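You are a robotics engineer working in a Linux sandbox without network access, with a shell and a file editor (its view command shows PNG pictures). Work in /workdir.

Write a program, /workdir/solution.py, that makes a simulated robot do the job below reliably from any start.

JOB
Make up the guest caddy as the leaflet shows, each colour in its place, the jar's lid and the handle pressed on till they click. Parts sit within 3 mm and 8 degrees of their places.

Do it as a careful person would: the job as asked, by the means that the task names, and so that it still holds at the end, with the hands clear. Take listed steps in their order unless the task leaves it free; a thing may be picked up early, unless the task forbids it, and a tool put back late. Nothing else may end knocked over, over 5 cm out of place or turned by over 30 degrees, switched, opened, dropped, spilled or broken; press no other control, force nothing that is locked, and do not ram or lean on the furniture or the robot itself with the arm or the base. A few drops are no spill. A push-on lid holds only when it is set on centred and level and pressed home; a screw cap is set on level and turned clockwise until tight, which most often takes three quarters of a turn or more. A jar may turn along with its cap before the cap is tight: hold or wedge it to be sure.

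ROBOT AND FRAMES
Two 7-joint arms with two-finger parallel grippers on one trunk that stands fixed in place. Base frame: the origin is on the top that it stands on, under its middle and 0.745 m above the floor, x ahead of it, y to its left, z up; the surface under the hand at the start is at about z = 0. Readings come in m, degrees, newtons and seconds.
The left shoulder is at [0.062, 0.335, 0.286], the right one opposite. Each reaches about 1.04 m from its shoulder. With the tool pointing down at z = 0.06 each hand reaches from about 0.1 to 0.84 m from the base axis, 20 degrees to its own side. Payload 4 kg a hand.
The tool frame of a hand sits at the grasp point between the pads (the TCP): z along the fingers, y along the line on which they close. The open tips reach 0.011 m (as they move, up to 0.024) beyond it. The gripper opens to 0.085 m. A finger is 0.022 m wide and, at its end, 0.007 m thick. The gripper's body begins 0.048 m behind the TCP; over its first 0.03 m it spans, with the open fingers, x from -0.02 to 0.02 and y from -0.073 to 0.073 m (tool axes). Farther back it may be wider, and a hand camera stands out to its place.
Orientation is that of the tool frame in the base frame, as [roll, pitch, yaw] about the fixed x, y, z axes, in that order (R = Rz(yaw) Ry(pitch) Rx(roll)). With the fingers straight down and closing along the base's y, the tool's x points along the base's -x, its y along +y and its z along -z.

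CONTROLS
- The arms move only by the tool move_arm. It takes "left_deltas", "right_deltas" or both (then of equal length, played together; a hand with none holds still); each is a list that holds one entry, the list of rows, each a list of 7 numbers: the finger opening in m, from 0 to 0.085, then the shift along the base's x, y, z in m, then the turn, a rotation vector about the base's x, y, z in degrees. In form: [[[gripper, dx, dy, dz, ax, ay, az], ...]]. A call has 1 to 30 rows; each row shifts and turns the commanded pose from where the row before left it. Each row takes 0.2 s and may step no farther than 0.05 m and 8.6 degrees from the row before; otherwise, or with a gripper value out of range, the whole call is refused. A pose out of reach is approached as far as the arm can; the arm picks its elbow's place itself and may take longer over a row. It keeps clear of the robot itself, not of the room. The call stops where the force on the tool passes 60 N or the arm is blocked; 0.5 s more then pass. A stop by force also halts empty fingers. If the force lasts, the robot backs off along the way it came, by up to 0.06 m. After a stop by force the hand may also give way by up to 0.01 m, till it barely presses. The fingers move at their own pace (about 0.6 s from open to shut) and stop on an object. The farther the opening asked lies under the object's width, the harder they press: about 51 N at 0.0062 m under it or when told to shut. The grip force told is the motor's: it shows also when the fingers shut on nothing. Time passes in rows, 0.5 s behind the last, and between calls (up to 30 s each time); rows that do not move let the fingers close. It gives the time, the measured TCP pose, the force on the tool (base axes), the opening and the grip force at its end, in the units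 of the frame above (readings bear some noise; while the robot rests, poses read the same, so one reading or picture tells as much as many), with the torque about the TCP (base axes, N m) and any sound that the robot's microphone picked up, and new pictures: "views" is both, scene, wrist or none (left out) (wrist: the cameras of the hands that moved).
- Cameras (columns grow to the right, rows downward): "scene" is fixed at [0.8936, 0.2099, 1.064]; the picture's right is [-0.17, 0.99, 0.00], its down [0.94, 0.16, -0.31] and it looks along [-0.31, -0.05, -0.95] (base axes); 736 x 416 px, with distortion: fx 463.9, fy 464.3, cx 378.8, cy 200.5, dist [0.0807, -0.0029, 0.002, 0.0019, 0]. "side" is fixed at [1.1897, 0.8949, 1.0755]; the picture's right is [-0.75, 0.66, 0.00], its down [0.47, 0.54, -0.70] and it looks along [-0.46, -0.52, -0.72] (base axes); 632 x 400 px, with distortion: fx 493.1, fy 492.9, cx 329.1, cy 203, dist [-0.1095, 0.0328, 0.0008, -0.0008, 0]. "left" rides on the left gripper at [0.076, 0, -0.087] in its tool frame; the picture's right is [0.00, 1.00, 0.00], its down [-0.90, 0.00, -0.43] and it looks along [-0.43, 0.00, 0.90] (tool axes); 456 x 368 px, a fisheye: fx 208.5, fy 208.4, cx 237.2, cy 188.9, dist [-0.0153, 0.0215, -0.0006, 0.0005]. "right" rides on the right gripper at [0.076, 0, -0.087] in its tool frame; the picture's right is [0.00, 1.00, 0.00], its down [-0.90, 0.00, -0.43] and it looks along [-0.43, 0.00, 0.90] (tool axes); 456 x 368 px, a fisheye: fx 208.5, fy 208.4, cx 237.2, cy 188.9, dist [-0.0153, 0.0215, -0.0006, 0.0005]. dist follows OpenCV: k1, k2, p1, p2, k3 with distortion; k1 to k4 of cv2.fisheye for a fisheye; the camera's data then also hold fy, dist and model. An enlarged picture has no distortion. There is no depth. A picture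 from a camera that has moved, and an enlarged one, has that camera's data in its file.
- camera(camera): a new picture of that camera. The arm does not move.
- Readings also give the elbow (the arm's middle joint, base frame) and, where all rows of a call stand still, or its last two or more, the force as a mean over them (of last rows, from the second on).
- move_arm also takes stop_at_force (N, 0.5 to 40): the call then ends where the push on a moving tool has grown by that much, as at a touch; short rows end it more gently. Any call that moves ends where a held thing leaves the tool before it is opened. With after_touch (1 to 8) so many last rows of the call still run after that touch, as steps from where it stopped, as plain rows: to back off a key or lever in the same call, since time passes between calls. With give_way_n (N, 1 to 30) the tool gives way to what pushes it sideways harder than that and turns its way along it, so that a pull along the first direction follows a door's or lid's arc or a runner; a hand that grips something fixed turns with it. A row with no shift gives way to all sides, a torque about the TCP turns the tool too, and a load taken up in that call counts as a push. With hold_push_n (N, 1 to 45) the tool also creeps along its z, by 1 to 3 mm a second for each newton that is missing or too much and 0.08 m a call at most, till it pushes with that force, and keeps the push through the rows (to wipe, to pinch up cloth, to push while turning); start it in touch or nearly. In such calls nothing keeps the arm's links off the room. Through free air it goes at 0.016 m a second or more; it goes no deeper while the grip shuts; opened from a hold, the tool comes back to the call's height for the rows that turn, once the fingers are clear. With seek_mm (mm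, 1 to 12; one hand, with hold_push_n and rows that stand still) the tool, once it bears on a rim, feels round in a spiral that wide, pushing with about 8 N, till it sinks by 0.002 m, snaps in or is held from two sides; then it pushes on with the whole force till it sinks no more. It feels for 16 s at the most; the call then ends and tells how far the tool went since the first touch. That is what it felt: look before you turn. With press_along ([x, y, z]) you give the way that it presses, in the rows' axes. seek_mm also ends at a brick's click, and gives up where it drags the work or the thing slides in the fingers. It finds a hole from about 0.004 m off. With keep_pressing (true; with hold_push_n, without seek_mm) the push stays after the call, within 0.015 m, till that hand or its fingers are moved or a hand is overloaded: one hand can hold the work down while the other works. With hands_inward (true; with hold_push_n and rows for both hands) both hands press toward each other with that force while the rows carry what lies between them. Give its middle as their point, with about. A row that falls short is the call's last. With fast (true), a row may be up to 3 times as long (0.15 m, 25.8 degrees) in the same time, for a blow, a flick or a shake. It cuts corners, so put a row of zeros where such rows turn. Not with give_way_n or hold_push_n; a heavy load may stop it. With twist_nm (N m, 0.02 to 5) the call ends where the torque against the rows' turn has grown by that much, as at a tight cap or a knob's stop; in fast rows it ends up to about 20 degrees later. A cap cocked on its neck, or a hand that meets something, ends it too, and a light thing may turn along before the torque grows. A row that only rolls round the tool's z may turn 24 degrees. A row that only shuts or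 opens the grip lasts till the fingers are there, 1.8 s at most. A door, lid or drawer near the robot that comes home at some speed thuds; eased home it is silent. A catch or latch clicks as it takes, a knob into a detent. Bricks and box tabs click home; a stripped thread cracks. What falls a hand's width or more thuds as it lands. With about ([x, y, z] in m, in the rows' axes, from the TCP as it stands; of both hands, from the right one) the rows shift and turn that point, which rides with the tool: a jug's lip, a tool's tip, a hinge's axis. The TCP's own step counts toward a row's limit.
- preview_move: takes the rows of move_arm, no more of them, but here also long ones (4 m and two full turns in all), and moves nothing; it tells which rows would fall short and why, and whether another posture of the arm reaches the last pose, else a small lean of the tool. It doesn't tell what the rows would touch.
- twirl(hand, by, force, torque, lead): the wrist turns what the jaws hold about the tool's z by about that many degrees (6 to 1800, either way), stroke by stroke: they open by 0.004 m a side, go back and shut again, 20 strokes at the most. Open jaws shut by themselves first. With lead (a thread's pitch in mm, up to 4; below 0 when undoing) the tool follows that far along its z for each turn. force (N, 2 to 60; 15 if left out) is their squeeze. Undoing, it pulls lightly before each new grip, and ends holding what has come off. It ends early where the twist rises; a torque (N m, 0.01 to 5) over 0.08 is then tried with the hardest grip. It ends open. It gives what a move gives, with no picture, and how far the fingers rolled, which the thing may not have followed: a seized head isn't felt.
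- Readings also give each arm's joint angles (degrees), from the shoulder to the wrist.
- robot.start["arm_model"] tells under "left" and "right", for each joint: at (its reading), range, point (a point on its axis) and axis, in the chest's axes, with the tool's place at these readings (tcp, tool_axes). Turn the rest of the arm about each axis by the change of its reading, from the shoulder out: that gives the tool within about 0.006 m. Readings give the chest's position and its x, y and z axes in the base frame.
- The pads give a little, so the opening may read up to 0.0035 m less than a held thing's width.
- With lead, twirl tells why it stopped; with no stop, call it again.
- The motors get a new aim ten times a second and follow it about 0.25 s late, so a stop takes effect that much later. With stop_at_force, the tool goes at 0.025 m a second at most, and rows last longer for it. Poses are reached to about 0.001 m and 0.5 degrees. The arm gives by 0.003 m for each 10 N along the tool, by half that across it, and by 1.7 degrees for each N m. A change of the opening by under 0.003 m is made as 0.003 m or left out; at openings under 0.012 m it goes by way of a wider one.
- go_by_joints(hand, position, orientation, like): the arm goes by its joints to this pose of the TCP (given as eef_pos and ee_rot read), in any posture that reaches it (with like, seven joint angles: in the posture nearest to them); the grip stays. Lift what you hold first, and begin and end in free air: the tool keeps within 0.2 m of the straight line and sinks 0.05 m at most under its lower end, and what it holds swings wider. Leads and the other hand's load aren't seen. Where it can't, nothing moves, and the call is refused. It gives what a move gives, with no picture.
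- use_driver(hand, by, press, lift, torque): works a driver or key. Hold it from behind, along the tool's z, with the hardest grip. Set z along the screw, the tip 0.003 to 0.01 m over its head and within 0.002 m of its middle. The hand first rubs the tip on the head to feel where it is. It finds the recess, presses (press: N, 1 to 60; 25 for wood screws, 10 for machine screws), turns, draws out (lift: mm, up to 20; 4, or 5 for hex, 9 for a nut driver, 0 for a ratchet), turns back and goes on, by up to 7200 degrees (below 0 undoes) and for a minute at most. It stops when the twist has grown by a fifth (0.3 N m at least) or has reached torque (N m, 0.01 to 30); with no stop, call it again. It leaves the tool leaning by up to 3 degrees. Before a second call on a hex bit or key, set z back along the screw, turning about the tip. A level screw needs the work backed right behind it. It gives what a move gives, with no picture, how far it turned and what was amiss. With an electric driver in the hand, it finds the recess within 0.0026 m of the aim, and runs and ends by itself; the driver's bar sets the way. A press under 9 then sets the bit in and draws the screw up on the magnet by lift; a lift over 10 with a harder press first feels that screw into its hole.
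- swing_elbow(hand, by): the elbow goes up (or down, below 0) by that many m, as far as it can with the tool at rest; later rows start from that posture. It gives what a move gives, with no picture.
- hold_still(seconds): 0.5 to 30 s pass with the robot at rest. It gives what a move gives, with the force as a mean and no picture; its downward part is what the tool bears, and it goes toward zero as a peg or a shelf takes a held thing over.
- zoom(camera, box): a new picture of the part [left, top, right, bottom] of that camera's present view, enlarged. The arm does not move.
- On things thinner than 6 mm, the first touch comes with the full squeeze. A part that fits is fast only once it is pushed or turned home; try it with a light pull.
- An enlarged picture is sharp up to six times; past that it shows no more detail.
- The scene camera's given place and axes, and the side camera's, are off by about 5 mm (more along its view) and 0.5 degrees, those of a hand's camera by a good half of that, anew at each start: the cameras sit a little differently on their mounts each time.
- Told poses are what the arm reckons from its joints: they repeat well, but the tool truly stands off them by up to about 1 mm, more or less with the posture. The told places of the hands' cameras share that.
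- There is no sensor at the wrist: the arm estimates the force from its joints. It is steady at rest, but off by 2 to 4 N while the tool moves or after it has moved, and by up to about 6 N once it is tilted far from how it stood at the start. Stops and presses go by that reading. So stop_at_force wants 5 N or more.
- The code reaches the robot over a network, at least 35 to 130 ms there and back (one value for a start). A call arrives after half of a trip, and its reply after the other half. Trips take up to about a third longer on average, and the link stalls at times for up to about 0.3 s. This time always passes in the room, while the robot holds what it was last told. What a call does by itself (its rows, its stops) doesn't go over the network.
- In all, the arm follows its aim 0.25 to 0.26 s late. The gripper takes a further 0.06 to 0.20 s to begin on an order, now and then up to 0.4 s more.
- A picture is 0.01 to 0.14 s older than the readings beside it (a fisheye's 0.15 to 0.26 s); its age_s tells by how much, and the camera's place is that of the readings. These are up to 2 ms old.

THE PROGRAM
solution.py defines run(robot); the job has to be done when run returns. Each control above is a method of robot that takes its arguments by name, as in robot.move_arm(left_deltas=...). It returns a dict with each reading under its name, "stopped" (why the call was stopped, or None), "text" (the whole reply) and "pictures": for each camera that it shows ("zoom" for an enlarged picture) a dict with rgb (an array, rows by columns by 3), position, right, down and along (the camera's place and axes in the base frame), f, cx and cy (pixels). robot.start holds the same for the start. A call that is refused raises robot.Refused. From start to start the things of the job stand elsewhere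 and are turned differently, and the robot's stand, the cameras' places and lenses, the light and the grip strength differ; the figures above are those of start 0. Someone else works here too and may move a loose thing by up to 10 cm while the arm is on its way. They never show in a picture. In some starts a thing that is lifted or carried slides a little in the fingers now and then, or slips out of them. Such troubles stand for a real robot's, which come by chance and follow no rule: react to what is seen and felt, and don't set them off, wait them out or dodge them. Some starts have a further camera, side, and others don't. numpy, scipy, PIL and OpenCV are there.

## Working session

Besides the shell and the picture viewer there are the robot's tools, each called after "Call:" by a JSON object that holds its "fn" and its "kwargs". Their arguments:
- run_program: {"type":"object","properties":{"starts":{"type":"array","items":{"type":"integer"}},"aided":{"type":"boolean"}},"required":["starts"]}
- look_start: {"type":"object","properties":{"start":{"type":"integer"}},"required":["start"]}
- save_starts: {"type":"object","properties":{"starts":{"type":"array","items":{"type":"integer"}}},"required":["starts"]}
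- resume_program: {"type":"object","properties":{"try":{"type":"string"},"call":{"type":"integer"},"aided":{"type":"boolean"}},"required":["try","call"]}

Start 0 reads:
time: 0.0
left_eef_pos: [0.4264, 0.4626, 0.2954]
left_ee_rot: [180.0, 0.0, 179.9]
left_force: [0.0, 0.0, 0.0]
left_torque: [0.0, 0.0, 0.0]
left_width: 0.0851
left_finger_force: 0.1
left_joint angles: [23.0, 16.4, 56.6, 96.2, -14.2, 75.0, -143.8]
left_elbow: [0.1779, 0.2891, 0.688]
right_eef_pos: [0.375, 0.0344, 0.3603]
right_ee_rot: [-180.0, 0.0, 180.0]
right_force: [0.0, 0.0, 0.0]
right_torque: [0.0, 0.0, 0.0]
right_width: 0.0851
right_finger_force: 0.0
right_joint angles: [50.1, 23.4, 1.8, 67.0, -0.7, 89.6, 131.5]
right_elbow: [0.1711, -0.205, 0.672]
chest position: [0.0001, 0.0001, 0.2856]
chest axes: [[1.0, -0.0004, 0.0], [0.0004, 1.0, 0.0], [0.0, 0.0, 1.0]]
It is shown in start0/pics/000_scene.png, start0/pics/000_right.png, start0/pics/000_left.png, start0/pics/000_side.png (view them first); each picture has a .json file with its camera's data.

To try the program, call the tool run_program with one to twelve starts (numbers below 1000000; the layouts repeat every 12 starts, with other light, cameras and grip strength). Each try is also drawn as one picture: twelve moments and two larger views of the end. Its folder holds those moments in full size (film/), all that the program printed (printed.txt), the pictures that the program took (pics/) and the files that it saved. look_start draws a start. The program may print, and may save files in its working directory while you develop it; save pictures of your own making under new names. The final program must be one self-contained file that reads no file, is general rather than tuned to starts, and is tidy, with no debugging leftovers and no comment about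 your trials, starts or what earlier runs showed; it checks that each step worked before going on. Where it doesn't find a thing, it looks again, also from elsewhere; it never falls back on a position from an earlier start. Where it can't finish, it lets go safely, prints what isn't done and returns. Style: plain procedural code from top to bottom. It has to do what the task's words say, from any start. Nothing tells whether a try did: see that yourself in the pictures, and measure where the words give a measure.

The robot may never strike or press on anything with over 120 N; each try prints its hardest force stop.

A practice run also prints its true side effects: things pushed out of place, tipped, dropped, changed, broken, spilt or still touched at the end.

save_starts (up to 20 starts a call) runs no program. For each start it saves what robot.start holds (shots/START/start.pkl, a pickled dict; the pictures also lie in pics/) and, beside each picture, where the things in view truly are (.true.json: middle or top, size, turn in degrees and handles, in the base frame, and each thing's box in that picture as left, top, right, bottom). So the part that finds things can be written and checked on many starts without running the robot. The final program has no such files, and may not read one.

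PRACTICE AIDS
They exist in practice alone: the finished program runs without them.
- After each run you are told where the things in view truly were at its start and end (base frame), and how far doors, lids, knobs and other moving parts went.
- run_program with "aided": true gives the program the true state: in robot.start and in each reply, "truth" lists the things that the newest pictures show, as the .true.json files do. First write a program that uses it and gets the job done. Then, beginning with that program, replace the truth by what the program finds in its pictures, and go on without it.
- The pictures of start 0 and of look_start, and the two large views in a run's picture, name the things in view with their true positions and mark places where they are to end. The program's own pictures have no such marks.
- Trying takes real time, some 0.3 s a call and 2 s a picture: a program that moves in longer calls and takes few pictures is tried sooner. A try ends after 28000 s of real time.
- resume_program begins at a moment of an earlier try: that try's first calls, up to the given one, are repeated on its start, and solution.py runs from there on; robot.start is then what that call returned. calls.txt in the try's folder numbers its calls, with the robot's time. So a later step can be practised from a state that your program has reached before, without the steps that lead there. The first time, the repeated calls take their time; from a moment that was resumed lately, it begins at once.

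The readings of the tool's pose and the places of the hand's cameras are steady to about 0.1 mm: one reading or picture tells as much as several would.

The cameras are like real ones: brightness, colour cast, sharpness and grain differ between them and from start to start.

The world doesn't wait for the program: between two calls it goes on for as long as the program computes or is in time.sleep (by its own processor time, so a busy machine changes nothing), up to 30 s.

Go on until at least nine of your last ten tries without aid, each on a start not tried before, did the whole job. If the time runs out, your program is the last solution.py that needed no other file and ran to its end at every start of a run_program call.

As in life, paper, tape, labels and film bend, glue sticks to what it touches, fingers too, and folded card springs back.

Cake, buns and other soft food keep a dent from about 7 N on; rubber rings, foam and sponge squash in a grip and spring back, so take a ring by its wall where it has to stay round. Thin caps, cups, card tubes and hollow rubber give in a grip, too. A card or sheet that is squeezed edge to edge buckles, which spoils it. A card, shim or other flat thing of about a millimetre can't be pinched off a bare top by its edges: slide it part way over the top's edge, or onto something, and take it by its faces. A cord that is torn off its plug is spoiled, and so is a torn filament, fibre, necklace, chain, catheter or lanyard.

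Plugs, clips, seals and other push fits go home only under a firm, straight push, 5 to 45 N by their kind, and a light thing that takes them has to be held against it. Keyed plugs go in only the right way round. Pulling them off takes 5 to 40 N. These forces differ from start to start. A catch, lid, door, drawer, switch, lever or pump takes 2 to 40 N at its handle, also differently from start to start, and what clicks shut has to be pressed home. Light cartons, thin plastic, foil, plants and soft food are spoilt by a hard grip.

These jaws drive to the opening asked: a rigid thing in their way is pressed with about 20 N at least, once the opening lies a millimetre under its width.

```bash
cd /workdir; ls -laR . | head -60; cat start0/pics/*.json; nproc; free -g; python3 -c "import cv2, numpy, scipy; print(cv2.__version__, numpy.__version__, scipy.__version__)"
```

```text
.:
total 16
drwxr-xr-x  4 agent agent 4096 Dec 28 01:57 .
drwxr-xr-x 22 root  root  4096 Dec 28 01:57 ..
drwxr-xr-x  2 agent agent 4096 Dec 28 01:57 pics
drwxr-xr-x  3 agent agent 4096 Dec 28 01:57 start0

./pics:
total 8
drwxr-xr-x 2 agent agent 4096 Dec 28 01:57 .
drwxr-xr-x 4 agent agent 4096 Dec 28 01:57 ..

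./start0:
total 12
drwxr-xr-x 3 agent agent 4096 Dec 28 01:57 .
drwxr-xr-x 4 agent agent 4096 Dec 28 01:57 ..
drwxr-xr-x 2 agent agent 4096 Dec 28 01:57 pics

./start0/pics:
total 1388
drwxr-xr-x 2 agent agent   4096 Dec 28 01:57 .
drwxr-xr-x 3 agent agent   4096 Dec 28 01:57 ..
-rw-r--r-- 1 agent agent    271 Jan  1  1970 000_left.json
-rw-r--r-- 1 agent agent 271462 Jan  1  1970 000_left.png
-rw-r--r-- 1 agent agent    271 Jan  1  1970 000_right.json
-rw-r--r-- 1 agent agent 261408 Jan  1  1970 000_right.png
-rw-r--r-- 1 agent agent    274 Jan  1  1970 000_scene.json
-rw-r--r-- 1 agent agent 455368 Jan  1  1970 000_scene.png
-rw-r--r-- 1 agent agent    275 Jan  1  1970 000_side.json
-rw-r--r-- 1 agent agent 398952 Jan  1  1970 000_side.png
{"position": [0.3507, 0.462, 0.3823], "right": [0.0016, 1.0, 0.0015], "down": [0.9027, -0.0021, 0.4303], "along": [0.4303, 0.0006, -0.9027], "f": 208.5, "cx": 237.2, "cy": 188.9, "fy": 208.4, "dist": [-0.0153, 0.0215, -0.0006, 0.0005], "model": "fisheye", "age_s": 0.242}{"position": [0.2984, 0.0346, 0.4474], "right": [0.0012, 1.0, 0.0017], "down": [0.9027, -0.0017, 0.4301], "along": [0.4301, 0.001, -0.9027], "f": 208.5, "cx": 237.2, "cy": 188.9, "fy": 208.4, "dist": [-0.0153, 0.0215, -0.0006, 0.0005], "model": "fisheye", "age_s": 0.232}{"position": [0.8936, 0.2099, 1.064], "right": [-0.1702, 0.9854, 0.0], "down": [0.9368, 0.1618, -0.3102], "along": [-0.3057, -0.0528, -0.9507], "f": 463.9, "cx": 378.8, "cy": 200.5, "fy": 464.3, "dist": [0.0807, -0.0029, 0.002, 0.0019, 0], "model": "radial", "age_s": 0.066}{"position": [1.1897, 0.8949, 1.0755], "right": [-0.7536, 0.6573, 0.0], "down": [0.4718, 0.541, -0.6962], "along": [-0.4576, -0.5247, -0.7178], "f": 493.1, "cx": 329.1, "cy": 203.0, "fy": 492.9, "dist": [-0.1095, 0.0328, 0.0008, -0.0008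, 0], "model": "radial", "age_s": 0.13}2
               total        used        free      shared  buff/cache   available
Mem:               3           0           3           0           0           3
Swap:              0           0           0
4.12.0 2.3.5 1.16.1
```

View /workdir/start0/pics/000_scene.png

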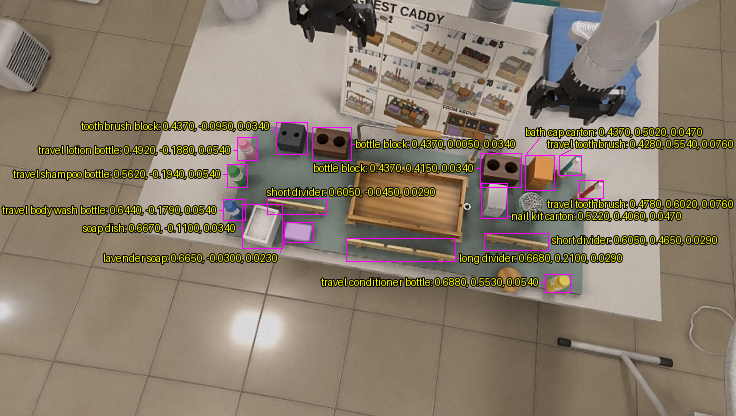

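View /workdir/start0/pics/000_side.png

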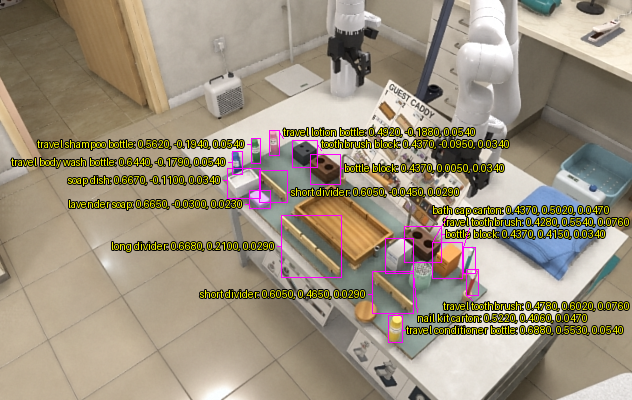

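View /workdir/start0/pics/000_left.png

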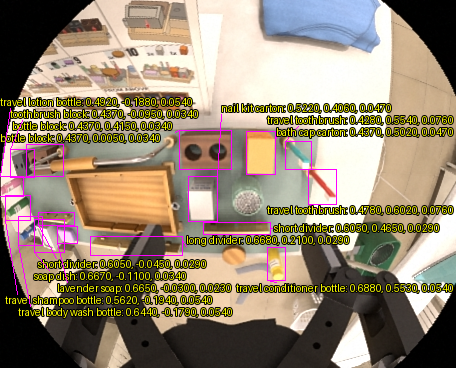

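View /workdir/start0/pics/000_right.png

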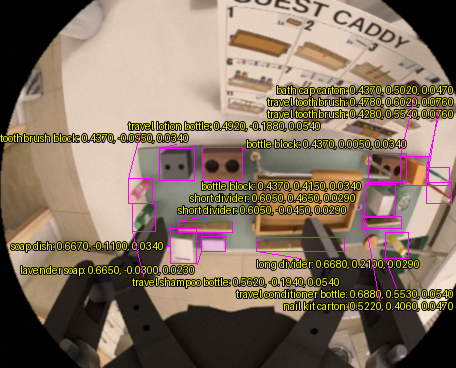

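Call:
{"fn": "save_starts", "kwargs": {"starts": [0,1,2,3,4,5,6,7,8,9,10,11]}}

```text
shots/0: start.pkl, pics/000_scene.true.json, pics/000_right.true.json, pics/000_left.true.json, pics/000_side.true.json
shots/1: start.pkl, pics/000_scene.true.json, pics/000_right.true.json, pics/000_left.true.json, pics/000_side.true.json
shots/2: start.pkl, pics/000_scene.true.json, pics/000_right.true.json, pics/000_left.true.json, pics/000_side.true.json
shots/3: start.pkl, pics/000_scene.true.json, pics/000_right.true.json, pics/000_left.true.json, pics/000_side.true.json
shots/4: start.pkl, pics/000_scene.true.json, pics/000_right.true.json, pics/000_left.true.json, pics/000_side.true.json
shots/5: start.pkl, pics/000_scene.true.json, pics/000_right.true.json, pics/000_left.true.json, pics/000_side.true.json
shots/6: start.pkl, pics/000_scene.true.json, pics/000_right.true.json, pics/000_left.true.json, pics/000_side.true.json
shots/7: start.pkl, pics/000_scene.true.json, pics/000_right.true.json, pics/000_left.true.json, pics/000_side.true.json
shots/8: start.pkl, pics/000_scene.true.json, pics/000_right.true.json, pics/000_left.true.json, pics/000_side.true.json
shots/9: start.pkl, pics/000_scene.true.json, pics/000_right.true.json, pics/000_left.true.json, pics/000_side.true.json
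shots/10: start.pkl, pics/000_scene.true.json, pics/000_right.true.json, pics/000_left.true.json, pics/000_side.true.json
shots/11: start.pkl, pics/000_scene.true.json, pics/000_right.true.json, pics/000_left.true.json, pics/000_side.true.json
```

```bash
cd /workdir; ls shots/0 shots/0/pics; cat shots/0/pics/000_scene.true.json; python3 -c "
import pickle
d=pickle.load(open('shots/0/start.pkl','rb'))
for k,v in d.items():
    if k=='pictures':
        for c,p in v.items(): print(c,{a:(b if a!='rgb' else b.shape) for a,b in p.items()})
    else: print(k,':',v)
"
```

```text
shots/0:
pics
start.pkl

shots/0/pics:
000_left.json
000_left.png
000_left.true.json
000_right.json
000_right.png
000_right.true.json
000_scene.json
000_scene.png
000_scene.true.json
000_side.json
000_side.png
000_side.true.json
{"time_s": 0.0, "things": [{"name": "long divider", "centre": [0.668, 0.21, 0.029], "size": [0.249, 0.006, 0.034], "yaw": 90.0, "tilt": 0, "foot_top_z": [0.012, 0.046], "box": [346, 238, 455, 261]}, {"name": "short divider", "centre": [0.605, -0.045, 0.029], "size": [0.135, 0.006, 0.034], "yaw": 90.0, "tilt": 0, "foot_top_z": [0.012, 0.046], "box": [267, 198, 326, 214]}, {"name": "short divider", "centre": [0.605, 0.465, 0.029], "size": [0.135, 0.006, 0.034], "yaw": 90.0, "tilt": 0, "foot_top_z": [0.012, 0.046], "box": [484, 233, 548, 250]}, {"name": "bottle block", "centre": [0.437, 0.005, 0.034], "size": [0.082, 0.058, 0.044], "yaw": 90.0, "tilt": 0, "foot_top_z": [0.012, 0.056], "box": [312, 127, 351, 160]}, {"name": "bottle block", "centre": [0.437, 0.415, 0.034], "size": [0.082, 0.058, 0.044], "yaw": 90.0, "tilt": 0, "foot_top_z": [0.012, 0.056], "box": [480, 153, 521, 187]}, {"name": "toothbrush block", "centre": [0.437, -0.095, 0.034], "size": [0.057, 0.058, 0.044], "yaw":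 90.0, "tilt": 0, "foot_top_z": [0.012, 0.056], "box": [276, 122, 307, 154]}, {"name": "soap dish", "centre": [0.667, -0.11, 0.034], "size": [0.082, 0.058, 0.044], "yaw": 174.0, "tilt": 0, "foot_top_z": [0.012, 0.056], "box": [242, 204, 282, 248]}, {"name": "lavender soap", "centre": [0.665, -0.03, 0.023], "size": [0.062, 0.04, 0.022], "yaw": 90.0, "tilt": 0, "foot_top_z": [0.012, 0.034], "box": [284, 222, 313, 242]}, {"name": "travel shampoo bottle", "centre": [0.562, -0.194, 0.054], "size": [0.027, 0.027, 0.084], "yaw": 146.0, "tilt": 0, "foot_top_z": [0.012, 0.096], "box": [227, 164, 247, 187]}, {"name": "travel conditioner bottle", "centre": [0.688, 0.553, 0.054], "size": [0.027, 0.027, 0.084], "yaw": 137.0, "tilt": 0, "foot_top_z": [0.012, 0.096], "box": [545, 274, 570, 292]}, {"name": "travel body wash bottle", "centre": [0.644, -0.179, 0.054], "size": [0.027, 0.027, 0.084], "yaw": -74.0, "tilt": 0, "foot_top_z": [0.012, 0.096], "box": [223, 199, 245, 220]}, {"name": "travel lotion bottle", "centre": [0.492, -0.188, 0.054], "size": [0.027, 0.027, 0.084], "yaw": -65.0, "tilt": 0, "foot_top_z": [0.012, 0.096], "box": [237, 137, 257, 160]}, {"name": "travel toothbrush", "centre": [0.428, 0.554, 0.076], "size": [0.01, 0.016, 0.128], "yaw": 90.0, "tilt": 0, "foot_top_z": [0.012, 0.14], "box": [559, 155, 581, 175]}, {"name": "travel toothbrush", "centre": [0.478, 0.602, 0.076], "size": [0.01, 0.016, 0.128], "yaw": 90.0, "tilt": 0, "foot_top_z": [0.012, 0.14], "box": [579, 180, 603, 198]}, {"name": "bath cap carton", "centre": [0.437, 0.502, 0.047], "size": [0.04, 0.055, 0.07], "yaw": 90.0, "tilt": 0, "foot_top_z": [0.012, 0.082], "box": [525, 155, 554, 190]}, {"name": "nail kit carton", "centre": [0.522, 0.406, 0.047], "size": [0.04, 0.055, 0.07], "yaw": 90.0, "tilt": 0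, "foot_top_z": [0.012, 0.082], "box": [481, 183, 507, 218]}]}stopped : None
text : time: 0.0
left_eef_pos: [0.4264, 0.4626, 0.2954]
left_ee_rot: [180.0, 0.0, 179.9]
left_force: [0.0, 0.0, 0.0]
left_torque: [0.0, 0.0, 0.0]
left_width: 0.0851
left_finger_force: 0.1
left_joint angles: [23.0, 16.4, 56.6, 96.2, -14.2, 75.0, -143.8]
left_elbow: [0.1779, 0.2891, 0.688]
right_eef_pos: [0.375, 0.0344, 0.3603]
right_ee_rot: [-180.0, 0.0, 180.0]
right_force: [0.0, 0.0, 0.0]
right_torque: [0.0, 0.0, 0.0]
right_width: 0.0851
right_finger_force: 0.0
right_joint angles: [50.1, 23.4, 1.8, 67.0, -0.7, 89.6, 131.5]
right_elbow: [0.1711, -0.205, 0.672]
chest position: [0.0001, 0.0001, 0.2856]
chest axes: [[1.0, -0.0004, 0.0], [0.0004, 1.0, 0.0], [0.0, 0.0, 1.0]]
time : 0.0
left_eef_pos : [0.4264, 0.4626, 0.2954]
left_ee_rot : [180.0, 0.0, 179.9]
left_force : [0.0, 0.0, 0.0]
left_torque : [0.0, 0.0, 0.0]
left_width : 0.0851
left_finger_force : 0.1
left_joint angles : [23.0, 16.4, 56.6, 96.2, -14.2, 75.0, -143.8]
left_elbow : [0.1779, 0.2891, 0.688]
right_eef_pos : [0.375, 0.0344, 0.3603]
right_ee_rot : [-180.0, 0.0, 180.0]
right_force : [0.0, 0.0, 0.0]
right_torque : [0.0, 0.0, 0.0]
right_width : 0.0851
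right_finger_force : 0.0
right_joint angles : [50.1, 23.4, 1.8, 67.0, -0.7, 89.6, 131.5]
right_elbow : [0.1711, -0.205, 0.672]
chest position : [0.0001, 0.0001, 0.2856]
chest axes : [[1.0, -0.0004, 0.0], [0.0004, 1.0, 0.0], [0.0, 0.0, 1.0]]
scene {'position': array([0.8936, 0.2099, 1.064 ]), 'right': array([-0.1702,  0.9854,  0.    ]), 'down': array([ 0.9368,  0.1618, -0.3102]), 'along': array([-0.3057, -0.0528, -0.9507]), 'f': 463.9, 'cx': 378.8, 'cy': 200.5, 'fy': 464.3, 'dist': array([ 0.0807, -0.0029,  0.002 ,  0.0019,  0.    ]), 'model': 'radial', 'age_s': 0.066, 'rgb': (416, 736, 3)}
right {'position': array([0.2984, 0.0346, 0.4474]), 'right': array([0.0012, 1.    , 0.0017]), 'down': array([ 0.9027, -0.0017,  0.4301]), 'along': array([ 0.4301,  0.001 , -0.9027]), 'f': 208.5, 'cx': 237.2, 'cy': 188.9, 'fy': 208.4, 'dist': array([-0.0153,  0.0215, -0.0006,  0.0005]), 'model': 'fisheye', 'age_s': 0.232, 'rgb': (368, 456, 3)}
left {'position': array([0.3507, 0.462 , 0.3823]), 'right': array([0.0016, 1.    , 0.0015]), 'down': array([ 0.9027, -0.0021,  0.4303]), 'along': array([ 4.303e-01,  6.000e-04, -9.027e-01]), 'f': 208.5, 'cx': 237.2, 'cy': 188.9, 'fy': 208.4, 'dist': array([-0.0153,  0.0215, -0.0006,  0.0005]), 'model': 'fisheye', 'age_s': 0.242, 'rgb': (368, 456, 3)}
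side {'position': array([1.1897, 0.8949, 1.0755]), 'right': array([-0.7536,  0.6573,  0.    ]), 'down': array([ 0.4718,  0.541 , -0.6962]), 'along': array([-0.4576, -0.5247, -0.7178]), 'f': 493.1, 'cx': 329.1, 'cy': 203.0, 'fy': 492.9, 'dist': array([-0.1095,  0.0328,  0.0008, -0.0008,  0.    ]), 'model': 'radial', 'age_s': 0.13, 'rgb': (400, 632, 3)}
arm_model : {'left': {'at': [23.05, 16.43, 56.6, 96.24, -14.17, 74.95, -143.78], 'range': [[-175.0, 175.0], [-126.0, 126.0], [-175.0, 175.0], [2.0, 145.0], [-175.0, 175.0], [-117.0, 117.0], [-175.0, 175.0]], 'point': [[0.06, 0.33, -0.1283], [0.0621, 0.3349, 0.0], [0.1194, 0.3175, 0.2018], [0.1775, 0.289, 0.4021], [0.3433, 0.4026, 0.3466], [0.4259, 0.4629, 0.3192], [0.4262, 0.4628, 0.1517]], 'axis': [[0.0, 0.0, -1.0], [0.3915, 0.9202, 0.0], [0.2603, -0.1108, 0.9591], [-0.5213, 0.82, 0.2362], [0.7796, 0.5702, -0.259], [-0.5904, 0.8071, -0.0002], [0.0007, 0.0002, -1.0]], 'slides': [False, False, False, False, False, False, False], 'tcp': [0.4263, 0.4628, 0.0097], 'tool_axes': [[-1.0, 0.0006, -0.0007], [0.0006, 1.0, 0.0002], [0.0007, 0.0002, -1.0]]}, 'right': {'at': [50.1, 23.36, 1.78, 67.05, -0.7, 89.56, 131.53], 'range': [[-175.0, 175.0], [-126.0, 126.0], [-175.0, 175.0], [2.0, 145.0], [-175.0, 175.0], [-117.0, 117.0], [-175.0, 175.0]], 'point': [[0.06, -0.33, -0.1283], [0.0641, -0.3334, 0.0], [0.1225, -0.2735, 0.1932], [0.1713, -0.2053, 0.3862], [0.3047, -0.0451, 0.3847], [0.3748, 0.0343, 0.3839], [0.3748, 0.0345, 0.2165]], 'axis': [[0.0, 0.0, 1.0], [-0.7671, 0.6415, 0.0], [-0.2544, -0.3042, -0.918], [-0.7485, 0.663, -0.0123], [-0.6631, -0.7485, 0.007], [-0.7485, 0.6631, -0.0001], [-0.0006, -0.0005, 1.0]], 'slides': [False, False, False, False, False, False, False], 'tcp': [0.3749, 0.0346, 0.0744], 'tool_axes': [[-1.0, 0.0001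, -0.0006], [0.0001, 1.0, 0.0005], [0.0006, 0.0005, -1.0]]}}
```

```bash
cd /workdir; mkdir -p dev; python3 -c "
import cv2, numpy as np
for s in range(12):
    im=cv2.imread(f'shots/{s}/pics/000_scene.png'); print(s, im.shape)
im=cv2.imread('shots/0/pics/000_scene.png')
cv2.imwrite('dev/a.png', cv2.resize(im[0:320,190:640],None,fx=3.5,fy=3.5,interpolation=cv2.INTER_CUBIC))
ims=[cv2.resize(cv2.imread(f'shots/{s}/pics/000_scene.png'),(736,416)) for s in range(12)]
cv2.imwrite('dev/b.png', np.vstack([np.hstack(ims[i:i+2]) for i in range(0,6,2)]))
cv2.imwrite('dev/c.png', np.vstack([np.hstack(ims[i:i+2]) for i in range(6,12,2)]))
"
```

```text
0 (416, 736, 3)
1 (416, 736, 3)
2 (416, 736, 3)
3 (416, 736, 3)
4 (416, 736, 3)
5 (416, 736, 3)
6 (416, 736, 3)
7 (416, 736, 3)
8 (416, 736, 3)
9 (416, 736, 3)
10 (416, 736, 3)
11 (416, 736, 3)
```

View /workdir/dev/a.png

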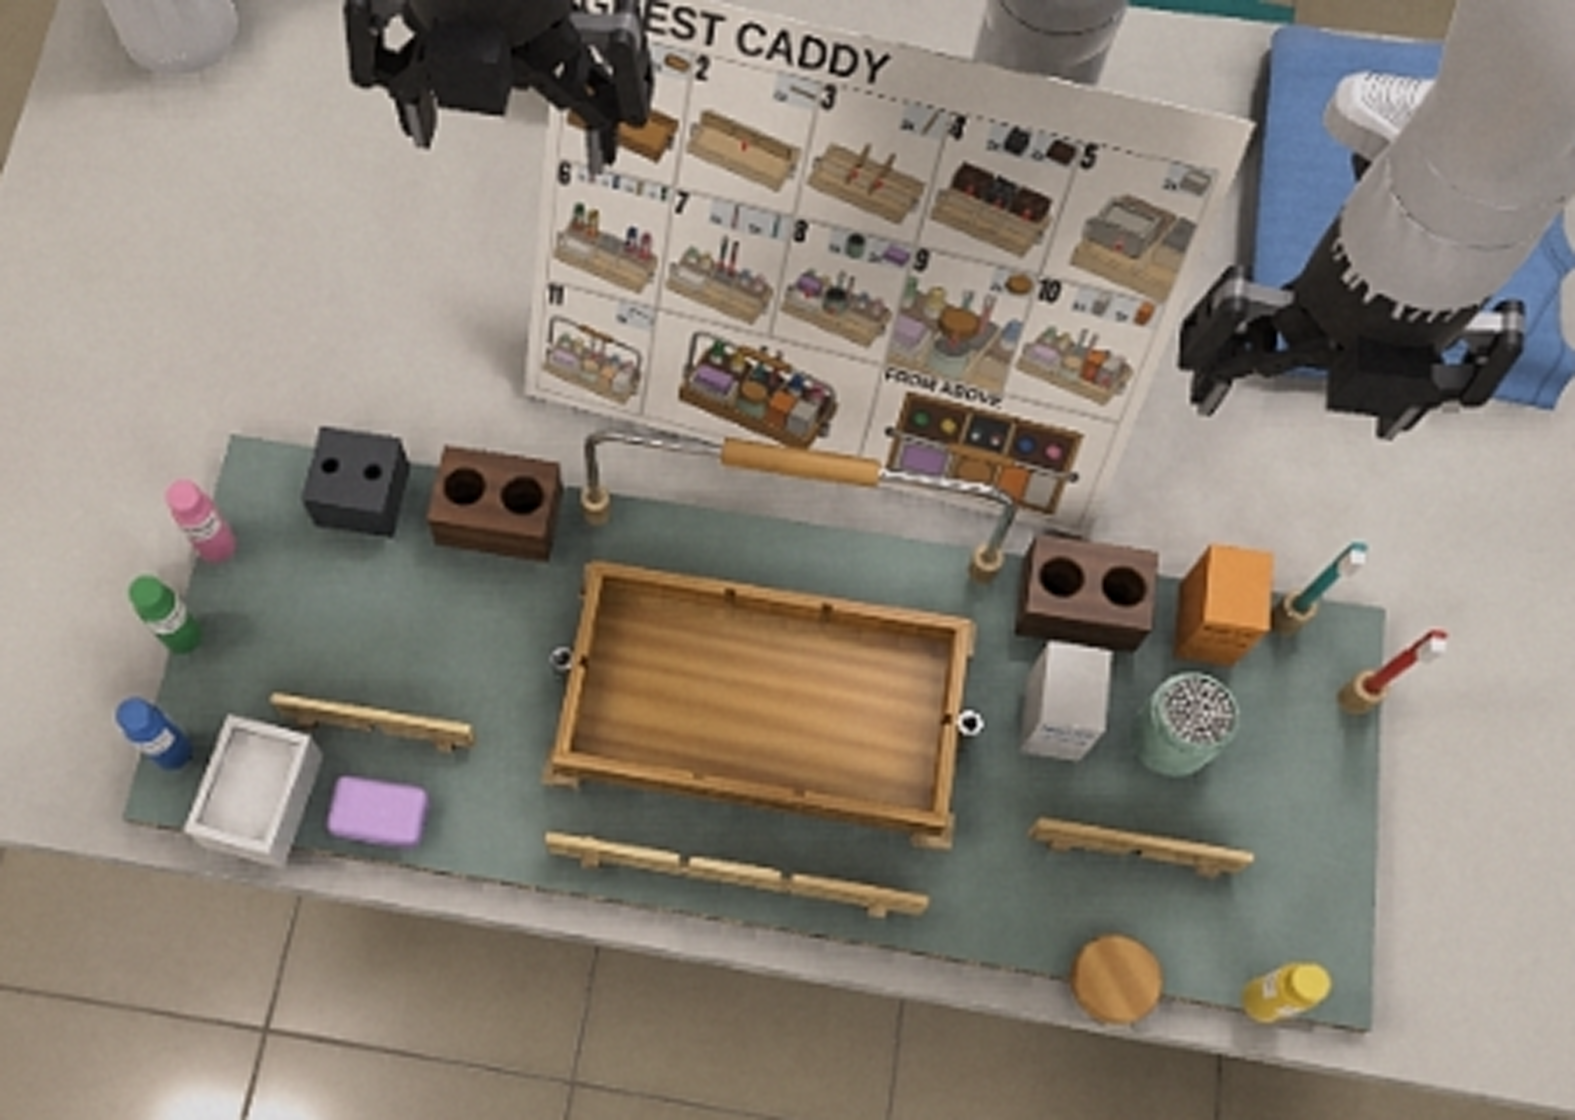

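View /workdir/dev/b.png

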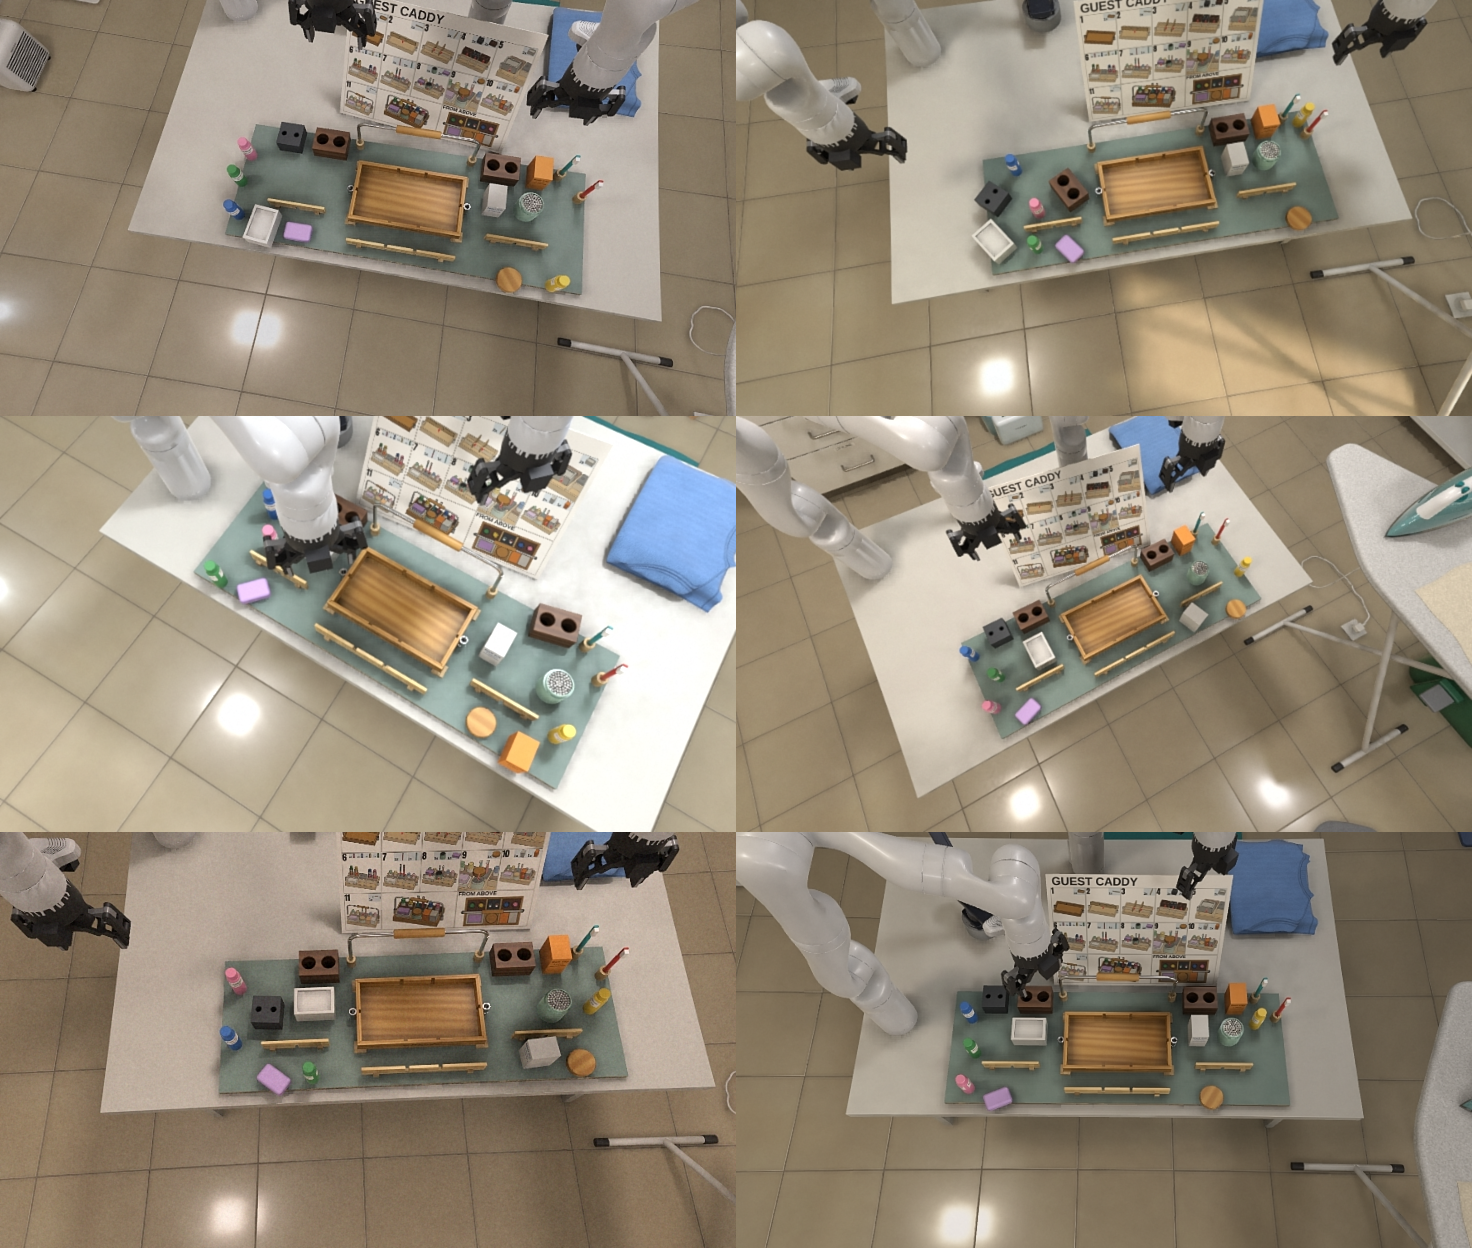

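View /workdir/dev/c.png

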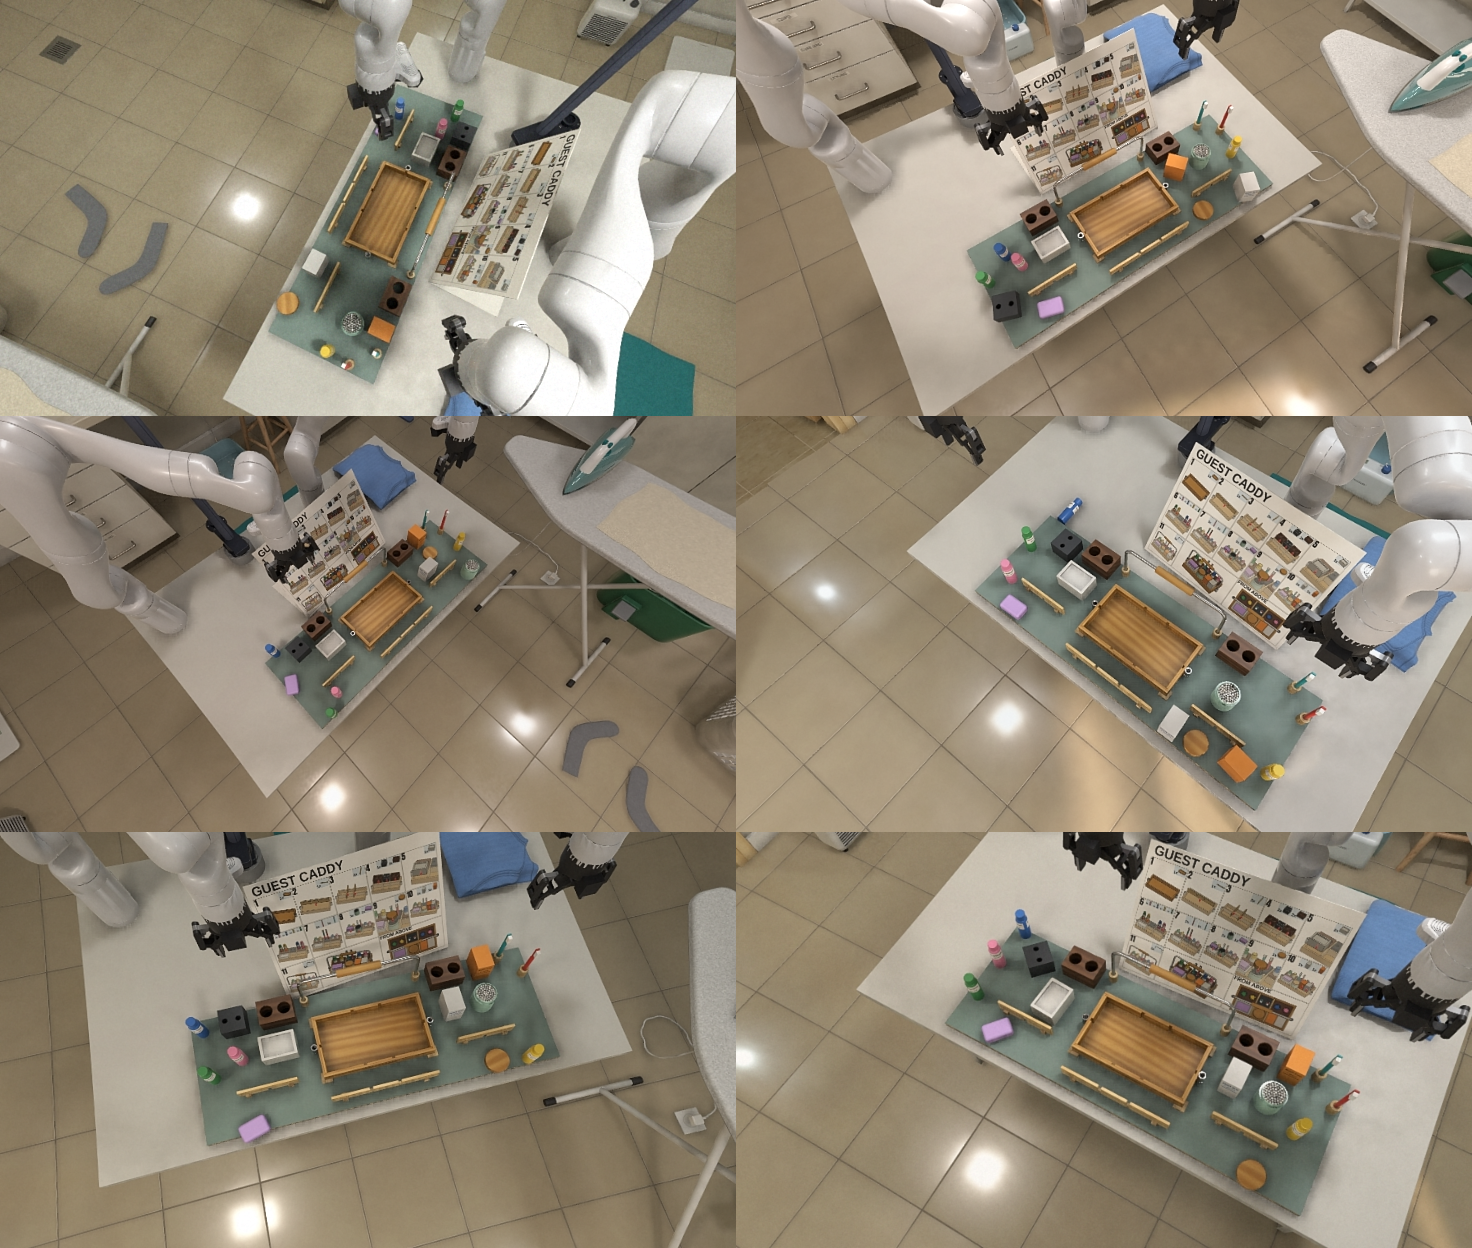

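```bash
cd /workdir; python3 -c "
import json,glob
for s in range(12):
    T={}
    for f in sorted(glob.glob(f'shots/{s}/pics/*.true.json')):
        for t in json.load(open(f))['things']:
            T[(t['name'],tuple(t['centre']))]=t
    print('---',s)
    print('; '.join(f\"{t['name'].replace('travel ','')} {t['centre']} y{t['yaw']:.0f}\"+(f\" tilt{t['tilt']}\" if t['tilt'] else '') for k,t in sorted(T.items())))
" ; python3 -c "
import pickle
for s in range(12):
    d=pickle.load(open(f'/workdir/shots/{s}/start.pkl','rb'))
    print(s,d['left_eef_pos'],d['left_ee_rot'],d['right_eef_pos'],d['right_ee_rot'],d['chest position'],list(d['pictures']), d['pictures']['scene']['position'], d['pictures']['scene']['f'],d['pictures']['left']['f'])
"
cat > solution.py <<'E'
import numpy as np, cv2
def run(robot):
    def sv(n,p): cv2.imwrite(n+'.png', p['rgb'][:,:,::-1])
    r=robot.move_arm(right_deltas=[[[0.085,0,-0.04,0,0,0,0]]*6], left_deltas=[[[0.085,0,0.03,0,0,0,0]]*6], views='none')
    print(r['text'])
    for i,b in enumerate([[335,0,560,160],[335,0,450,80],[430,10,550,100],[335,60,450,140],[420,80,530,160],[335,120,490,270],[215,110,360,260],[470,140,610,300]]):
        r=robot.zoom(camera='scene',box=b)
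        print(r['text'], {k:(v if k!='rgb' else v.shape) for k,v in r['pictures']['zoom'].items()})
E
```

```text
--- 0
bath cap carton [0.437, 0.502, 0.047] y90; bottle block [0.437, 0.005, 0.034] y90; bottle block [0.437, 0.415, 0.034] y90; lavender soap [0.665, -0.03, 0.023] y90; long divider [0.668, 0.21, 0.029] y90; nail kit carton [0.522, 0.406, 0.047] y90; short divider [0.605, -0.045, 0.029] y90; short divider [0.605, 0.465, 0.029] y90; soap dish [0.667, -0.11, 0.034] y174; toothbrush block [0.437, -0.095, 0.034] y90; body wash bottle [0.644, -0.179, 0.054] y-74; conditioner bottle [0.688, 0.553, 0.054] y137; lotion bottle [0.492, -0.188, 0.054] y-65; shampoo bottle [0.562, -0.194, 0.054] y146; toothbrush [0.428, 0.554, 0.076] y90; toothbrush [0.478, 0.602, 0.076] y90
--- 1
bath cap carton [0.437, 0.502, 0.047] y90; bottle block [0.437, 0.415, 0.034] y90; bottle block [0.528, 0.003, 0.034] y28; lavender soap [0.668, -0.016, 0.023] y37; long divider [0.668, 0.21, 0.029] y90; nail kit carton [0.522, 0.406, 0.047] y90; short divider [0.605, -0.045, 0.029] y90; short divider [0.605, 0.465, 0.029] y90; soap dish [0.625, -0.183, 0.034] y-145; toothbrush block [0.521, -0.177, 0.034] y138; body wash bottle [0.45, -0.119, 0.054] y58; conditioner bottle [0.438, 0.595, 0.054] y166; lotion bottle [0.567, -0.076, 0.054] y-40; shampoo bottle [0.652, -0.09, 0.054] y173; toothbrush [0.428, 0.554, 0.076] y90; toothbrush [0.478, 0.602, 0.076] y90
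--- 2
bath cap carton [0.784, 0.175, 0.047] y-132; bottle block [0.242, -0.023, 0.034] y45; bottle block [0.572, 0.325, 0.034] y59; lavender soap [0.356, -0.235, 0.023] y93; long divider [0.55, -0.041, 0.029] y45; nail kit carton [0.585, 0.201, 0.047] y45; short divider [0.325, -0.177, 0.029] y45; short divider [0.686, 0.184, 0.029] y45; soap dish [0.295, -0.09, 0.034] y45; toothbrush block [0.171, -0.093, 0.034] y45; body wash bottle [0.188, -0.163, 0.054] y76; conditioner bottle [0.771, 0.259, 0.054] y-121; lotion bottle [0.267, -0.177, 0.054] y-179; shampoo bottle [0.316, -0.298, 0.054] y28; toothbrush [0.624, 0.372, 0.076] y45; toothbrush [0.693, 0.371, 0.076] y45
--- 3
bath cap carton [0.437, 0.502, 0.047] y90; bottle block [0.437, 0.005, 0.034] y90; bottle block [0.437, 0.415, 0.034] y90; lavender soap [0.667, -0.11, 0.023] y110; long divider [0.668, 0.21, 0.029] y90; nail kit carton [0.658, 0.401, 0.047] y-69; short divider [0.605, -0.045, 0.029] y90; short divider [0.605, 0.465, 0.029] y90; soap dish [0.539, -0.016, 0.034] y1; toothbrush block [0.437, -0.095, 0.034] y90; body wash bottle [0.461, -0.181, 0.054] y178; conditioner bottle [0.595, 0.607, 0.054] y-160; lotion bottle [0.617, -0.183, 0.054] y138; shampoo bottle [0.547, -0.142, 0.054] y-136; toothbrush [0.428, 0.554, 0.076] y90; toothbrush [0.478, 0.602, 0.076] y90
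--- 4
bath cap carton [0.437, 0.502, 0.047] y90; bottle block [0.437, 0.005, 0.034] y90; bottle block [0.437, 0.415, 0.034] y90; lavender soap [0.676, -0.089, 0.023] y-129; long divider [0.668, 0.21, 0.029] y90; nail kit carton [0.65, 0.439, 0.047] y6; short divider [0.605, -0.045, 0.029] y90; short divider [0.605, 0.465, 0.029] y90; soap dish [0.522, -0.005, 0.034] y90; toothbrush block [0.537, -0.102, 0.034] y-94; body wash bottle [0.595, -0.17, 0.054] y135; conditioner bottle [0.548, 0.567, 0.054] y-172; lotion bottle [0.472, -0.165, 0.054] y118; shampoo bottle [0.673, -0.013, 0.054] y43; toothbrush [0.428, 0.554, 0.076] y90; toothbrush [0.478, 0.602, 0.076] y90
--- 5
bath cap carton [0.629, 0.293, 0.047] y45; bottle block [0.277, -0.058, 0.034] y45; bottle block [0.567, 0.232, 0.034] y45; lavender soap [0.4, -0.29, 0.023] y-113; long divider [0.585, -0.076, 0.029] y45; nail kit carton [0.621, 0.165, 0.047] y45; short divider [0.361, -0.212, 0.029] y45; short divider [0.721, 0.148, 0.029] y45; soap dish [0.33, -0.125, 0.034] y45; toothbrush block [0.206, -0.129, 0.034] y45; body wash bottle [0.195, -0.201, 0.054] y-110; conditioner bottle [0.702, 0.289, 0.054] y145; lotion bottle [0.329, -0.322, 0.054] y169; shampoo bottle [0.272, -0.254, 0.054] y-49; toothbrush [0.659, 0.337, 0.076] y45; toothbrush [0.728, 0.335, 0.076] y45
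--- 6
bath cap carton [0.593, 0.329, 0.047] y45; bottle block [0.242, -0.023, 0.034] y45; bottle block [0.532, 0.267, 0.034] y45; lavender soap [0.378, -0.209, 0.023] y45; long divider [0.55, -0.041, 0.029] y45; nail kit carton [0.694, 0.12, 0.047] y-46; short divider [0.325, -0.177, 0.029] y45; short divider [0.686, 0.184, 0.029] y45; soap dish [0.295, -0.09, 0.034] y45; toothbrush block [0.171, -0.093, 0.034] y45; body wash bottle [0.318, -0.236, 0.054] y119; conditioner bottle [0.73, 0.327, 0.054] y-147; lotion bottle [0.231, -0.127, 0.054] y11; shampoo bottle [0.161, -0.168, 0.054] y1; toothbrush [0.624, 0.372, 0.076] y45; toothbrush [0.693, 0.371, 0.076] y45
--- 7
bath cap carton [0.516, 0.402, 0.047] y130; bottle block [0.437, 0.005, 0.034] y90; bottle block [0.437, 0.415, 0.034] y90; lavender soap [0.66, -0.083, 0.023] y73; long divider [0.668, 0.21, 0.029] y90; nail kit carton [0.671, 0.527, 0.047] y-114; short divider [0.605, -0.045, 0.029] y90; short divider [0.605, 0.465, 0.029] y90; soap dish [0.522, -0.005, 0.034] y90; toothbrush block [0.602, -0.171, 0.034] y-110; body wash bottle [0.479, -0.119, 0.054] y125; conditioner bottle [0.555, 0.579, 0.054] y122; lotion bottle [0.525, -0.095, 0.054] y90; shampoo bottle [0.52, -0.185, 0.054] y163; toothbrush [0.428, 0.554, 0.076] y90; toothbrush [0.478, 0.602, 0.076] y90
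--- 8
bath cap carton [0.437, 0.502, 0.047] y90; bottle block [0.437, 0.005, 0.034] y90; bottle block [0.437, 0.415, 0.034] y90; lavender soap [0.528, -0.18, 0.023] y149; long divider [0.668, 0.21, 0.029] y90; nail kit carton [0.56, 0.429, 0.047] y-179; short divider [0.605, -0.045, 0.029] y90; short divider [0.605, 0.465, 0.029] y90; soap dish [0.522, -0.005, 0.034] y90; toothbrush block [0.457, -0.091, 0.034] y-88; body wash bottle [0.408, -0.153, 0.054] y125; conditioner bottle [0.566, 0.595, 0.054] y-85; lotion bottle [0.652, -0.095, 0.054] y178; shampoo bottle [0.687, -0.146, 0.054] y-48; toothbrush [0.428, 0.554, 0.076] y90; toothbrush [0.478, 0.602, 0.076] y90
--- 9
bath cap carton [0.65, 0.538, 0.047] y171; bottle block [0.437, 0.005, 0.034] y90; bottle block [0.437, 0.415, 0.034] y90; lavender soap [0.67, -0.085, 0.023] y-88; long divider [0.668, 0.21, 0.029] y90; nail kit carton [0.665, 0.388, 0.047] y92; short divider [0.605, -0.045, 0.029] y90; short divider [0.605, 0.465, 0.029] y90; soap dish [0.522, -0.005, 0.034] y90; toothbrush block [0.46, -0.09, 0.034] y-1; body wash bottle [0.362, -0.166, 0.014] y-88 tilt90; conditioner bottle [0.619, 0.601, 0.054] y-84; lotion bottle [0.613, -0.147, 0.054] y-30; shampoo bottle [0.513, -0.171, 0.054] y9; toothbrush [0.428, 0.554, 0.076] y90; toothbrush [0.478, 0.602, 0.076] y90
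--- 10
bath cap carton [0.437, 0.502, 0.047] y90; bottle block [0.437, 0.005, 0.034] y90; bottle block [0.437, 0.415, 0.034] y90; lavender soap [0.687, -0.092, 0.023] y106; long divider [0.668, 0.21, 0.029] y90; nail kit carton [0.522, 0.406, 0.047] y90; short divider [0.605, -0.045, 0.029] y90; short divider [0.605, 0.465, 0.029] y90; soap dish [0.522, -0.005, 0.034] y90; toothbrush block [0.437, -0.095, 0.034] y90; body wash bottle [0.437, -0.172, 0.054] y90; conditioner bottle [0.681, 0.546, 0.054] y-112; lotion bottle [0.525, -0.095, 0.054] y90; shampoo bottle [0.553, -0.162, 0.054] y-78; toothbrush [0.428, 0.554, 0.076] y90; toothbrush [0.478, 0.602, 0.076] y90
--- 11
bath cap carton [0.437, 0.502, 0.047] y90; bottle block [0.437, 0.005, 0.034] y90; bottle block [0.437, 0.415, 0.034] y90; lavender soap [0.657, -0.084, 0.023] y140; long divider [0.668, 0.21, 0.029] y90; nail kit carton [0.522, 0.406, 0.047] y90; short divider [0.605, -0.045, 0.029] y90; short divider [0.605, 0.465, 0.029] y90; soap dish [0.545, -0.011, 0.034] y-4; toothbrush block [0.468, -0.095, 0.034] y-133; body wash bottle [0.416, -0.168, 0.054] y64; conditioner bottle [0.557, 0.554, 0.054] y-123; lotion bottle [0.511, -0.177, 0.054] y-43; shampoo bottle [0.604, -0.174, 0.054] y-52; toothbrush [0.428, 0.554, 0.076] y90; toothbrush [0.478, 0.602, 0.076] y90
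0 [0.4264, 0.4626, 0.2954] [180.0, 0.0, 179.9] [0.375, 0.0344, 0.3603] [-180.0, 0.0, 180.0] [0.0001, 0.0001, 0.2856] ['scene', 'right', 'left', 'side'] [0.8936 0.2099 1.064 ] 463.9 208.5
1 [0.4321, 0.629, 0.2775] [179.9, 0.1, 180.0] [0.499, -0.3355, 0.2774] [-179.8, 0.1, 180.0] [0.0001, 0.0001, 0.2859] ['scene', 'right', 'left', 'side'] [0.9241 0.0554 1.1216] 481.6 208.5
2 [0.3994, 0.2268, 0.2886] [-179.9, 0.0, -180.0] [0.4502, -0.0933, 0.2926] [-180.0, 0.0, -180.0] [0.0001, -0.0001, 0.2857] ['scene', 'right', 'left', 'side'] [ 0.8142 -0.0909  1.0498] 545.1 208.5
3 [0.4105, 0.4743, 0.3123] [-180.0, 0.0, -180.0] [0.3759, 0.0152, 0.3309] [-180.0, 0.0, 179.9] [0.0, 0.0002, 0.2857] ['scene', 'right', 'left', 'side'] [0.8442 0.0376 1.0535] 381.6 208.5
4 [0.4184, 0.5182, 0.2815] [179.9, -0.1, -180.0] [0.4988, -0.3354, 0.2825] [-179.9, 0.1, -180.0] [0.0001, 0.0, 0.2859] ['scene', 'right', 'left', 'side'] [0.9495 0.1015 1.0908] 543.3 208.5
5 [0.4473, 0.309, 0.3377] [179.8, 0.1, 179.8] [0.3678, -0.0779, 0.3273] [-180.0, 0.0, -180.0] [0.0, 0.0, 0.2859] ['scene', 'right', 'left', 'side'] [ 0.8252 -0.3238  1.3515] 567.0 208.5
6 [0.49, 0.429, 0.3333] [180.0, 0.0, 180.0] [0.4521, -0.0826, 0.3015] [179.9, 0.0, 180.0] [0.0001, -0.0, 0.2858] ['scene', 'right', 'left', 'side'] [0.6123 0.3429 1.0132] 374.3 208.5
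7 [0.4097, 0.4968, 0.3543] [-180.0, 0.0, 179.9] [0.3736, 0.0424, 0.3006] [179.8, 0.0, 179.9] [0.0, 0.0001, 0.2857] ['scene', 'right', 'left', 'side'] [ 0.8925 -0.0397  1.0164] 389.8 208.5
8 [0.4291, 0.6337, 0.2537] [-180.0, 0.0, 179.9] [0.3716, 0.054, 0.2839] [179.8, -0.1, 179.9] [-0.0001, 0.0001, 0.2858] ['scene', 'right', 'left', 'side'] [ 0.8464 -0.0887  1.0509] 312.6 208.5
9 [0.4849, 0.5131, 0.3299] [180.0, 0.0, 180.0] [0.4993, -0.3349, 0.2444] [180.0, 0.1, -179.9] [-0.0002, -0.0001, 0.2857] ['scene', 'right', 'left', 'side'] [0.8828 0.4078 1.054 ] 456.9 208.5
10 [0.4272, 0.6189, 0.2593] [180.0, 0.0, 179.9] [0.376, 0.0001, 0.2548] [-180.0, 0.0, 180.0] [0.0001, 0.0, 0.2857] ['scene', 'right', 'left', 'side'] [0.8641 0.1357 1.0809] 473.2 208.5
11 [0.4202, 0.5637, 0.2949] [179.9, 0.0, 180.0] [0.3752, 0.028, 0.2955] [180.0, 0.0, 180.0] [-0.0, -0.0, 0.2858] ['scene', 'right', 'left', 'side'] [0.9308 0.3711 1.0547] 523.0 208.5
```

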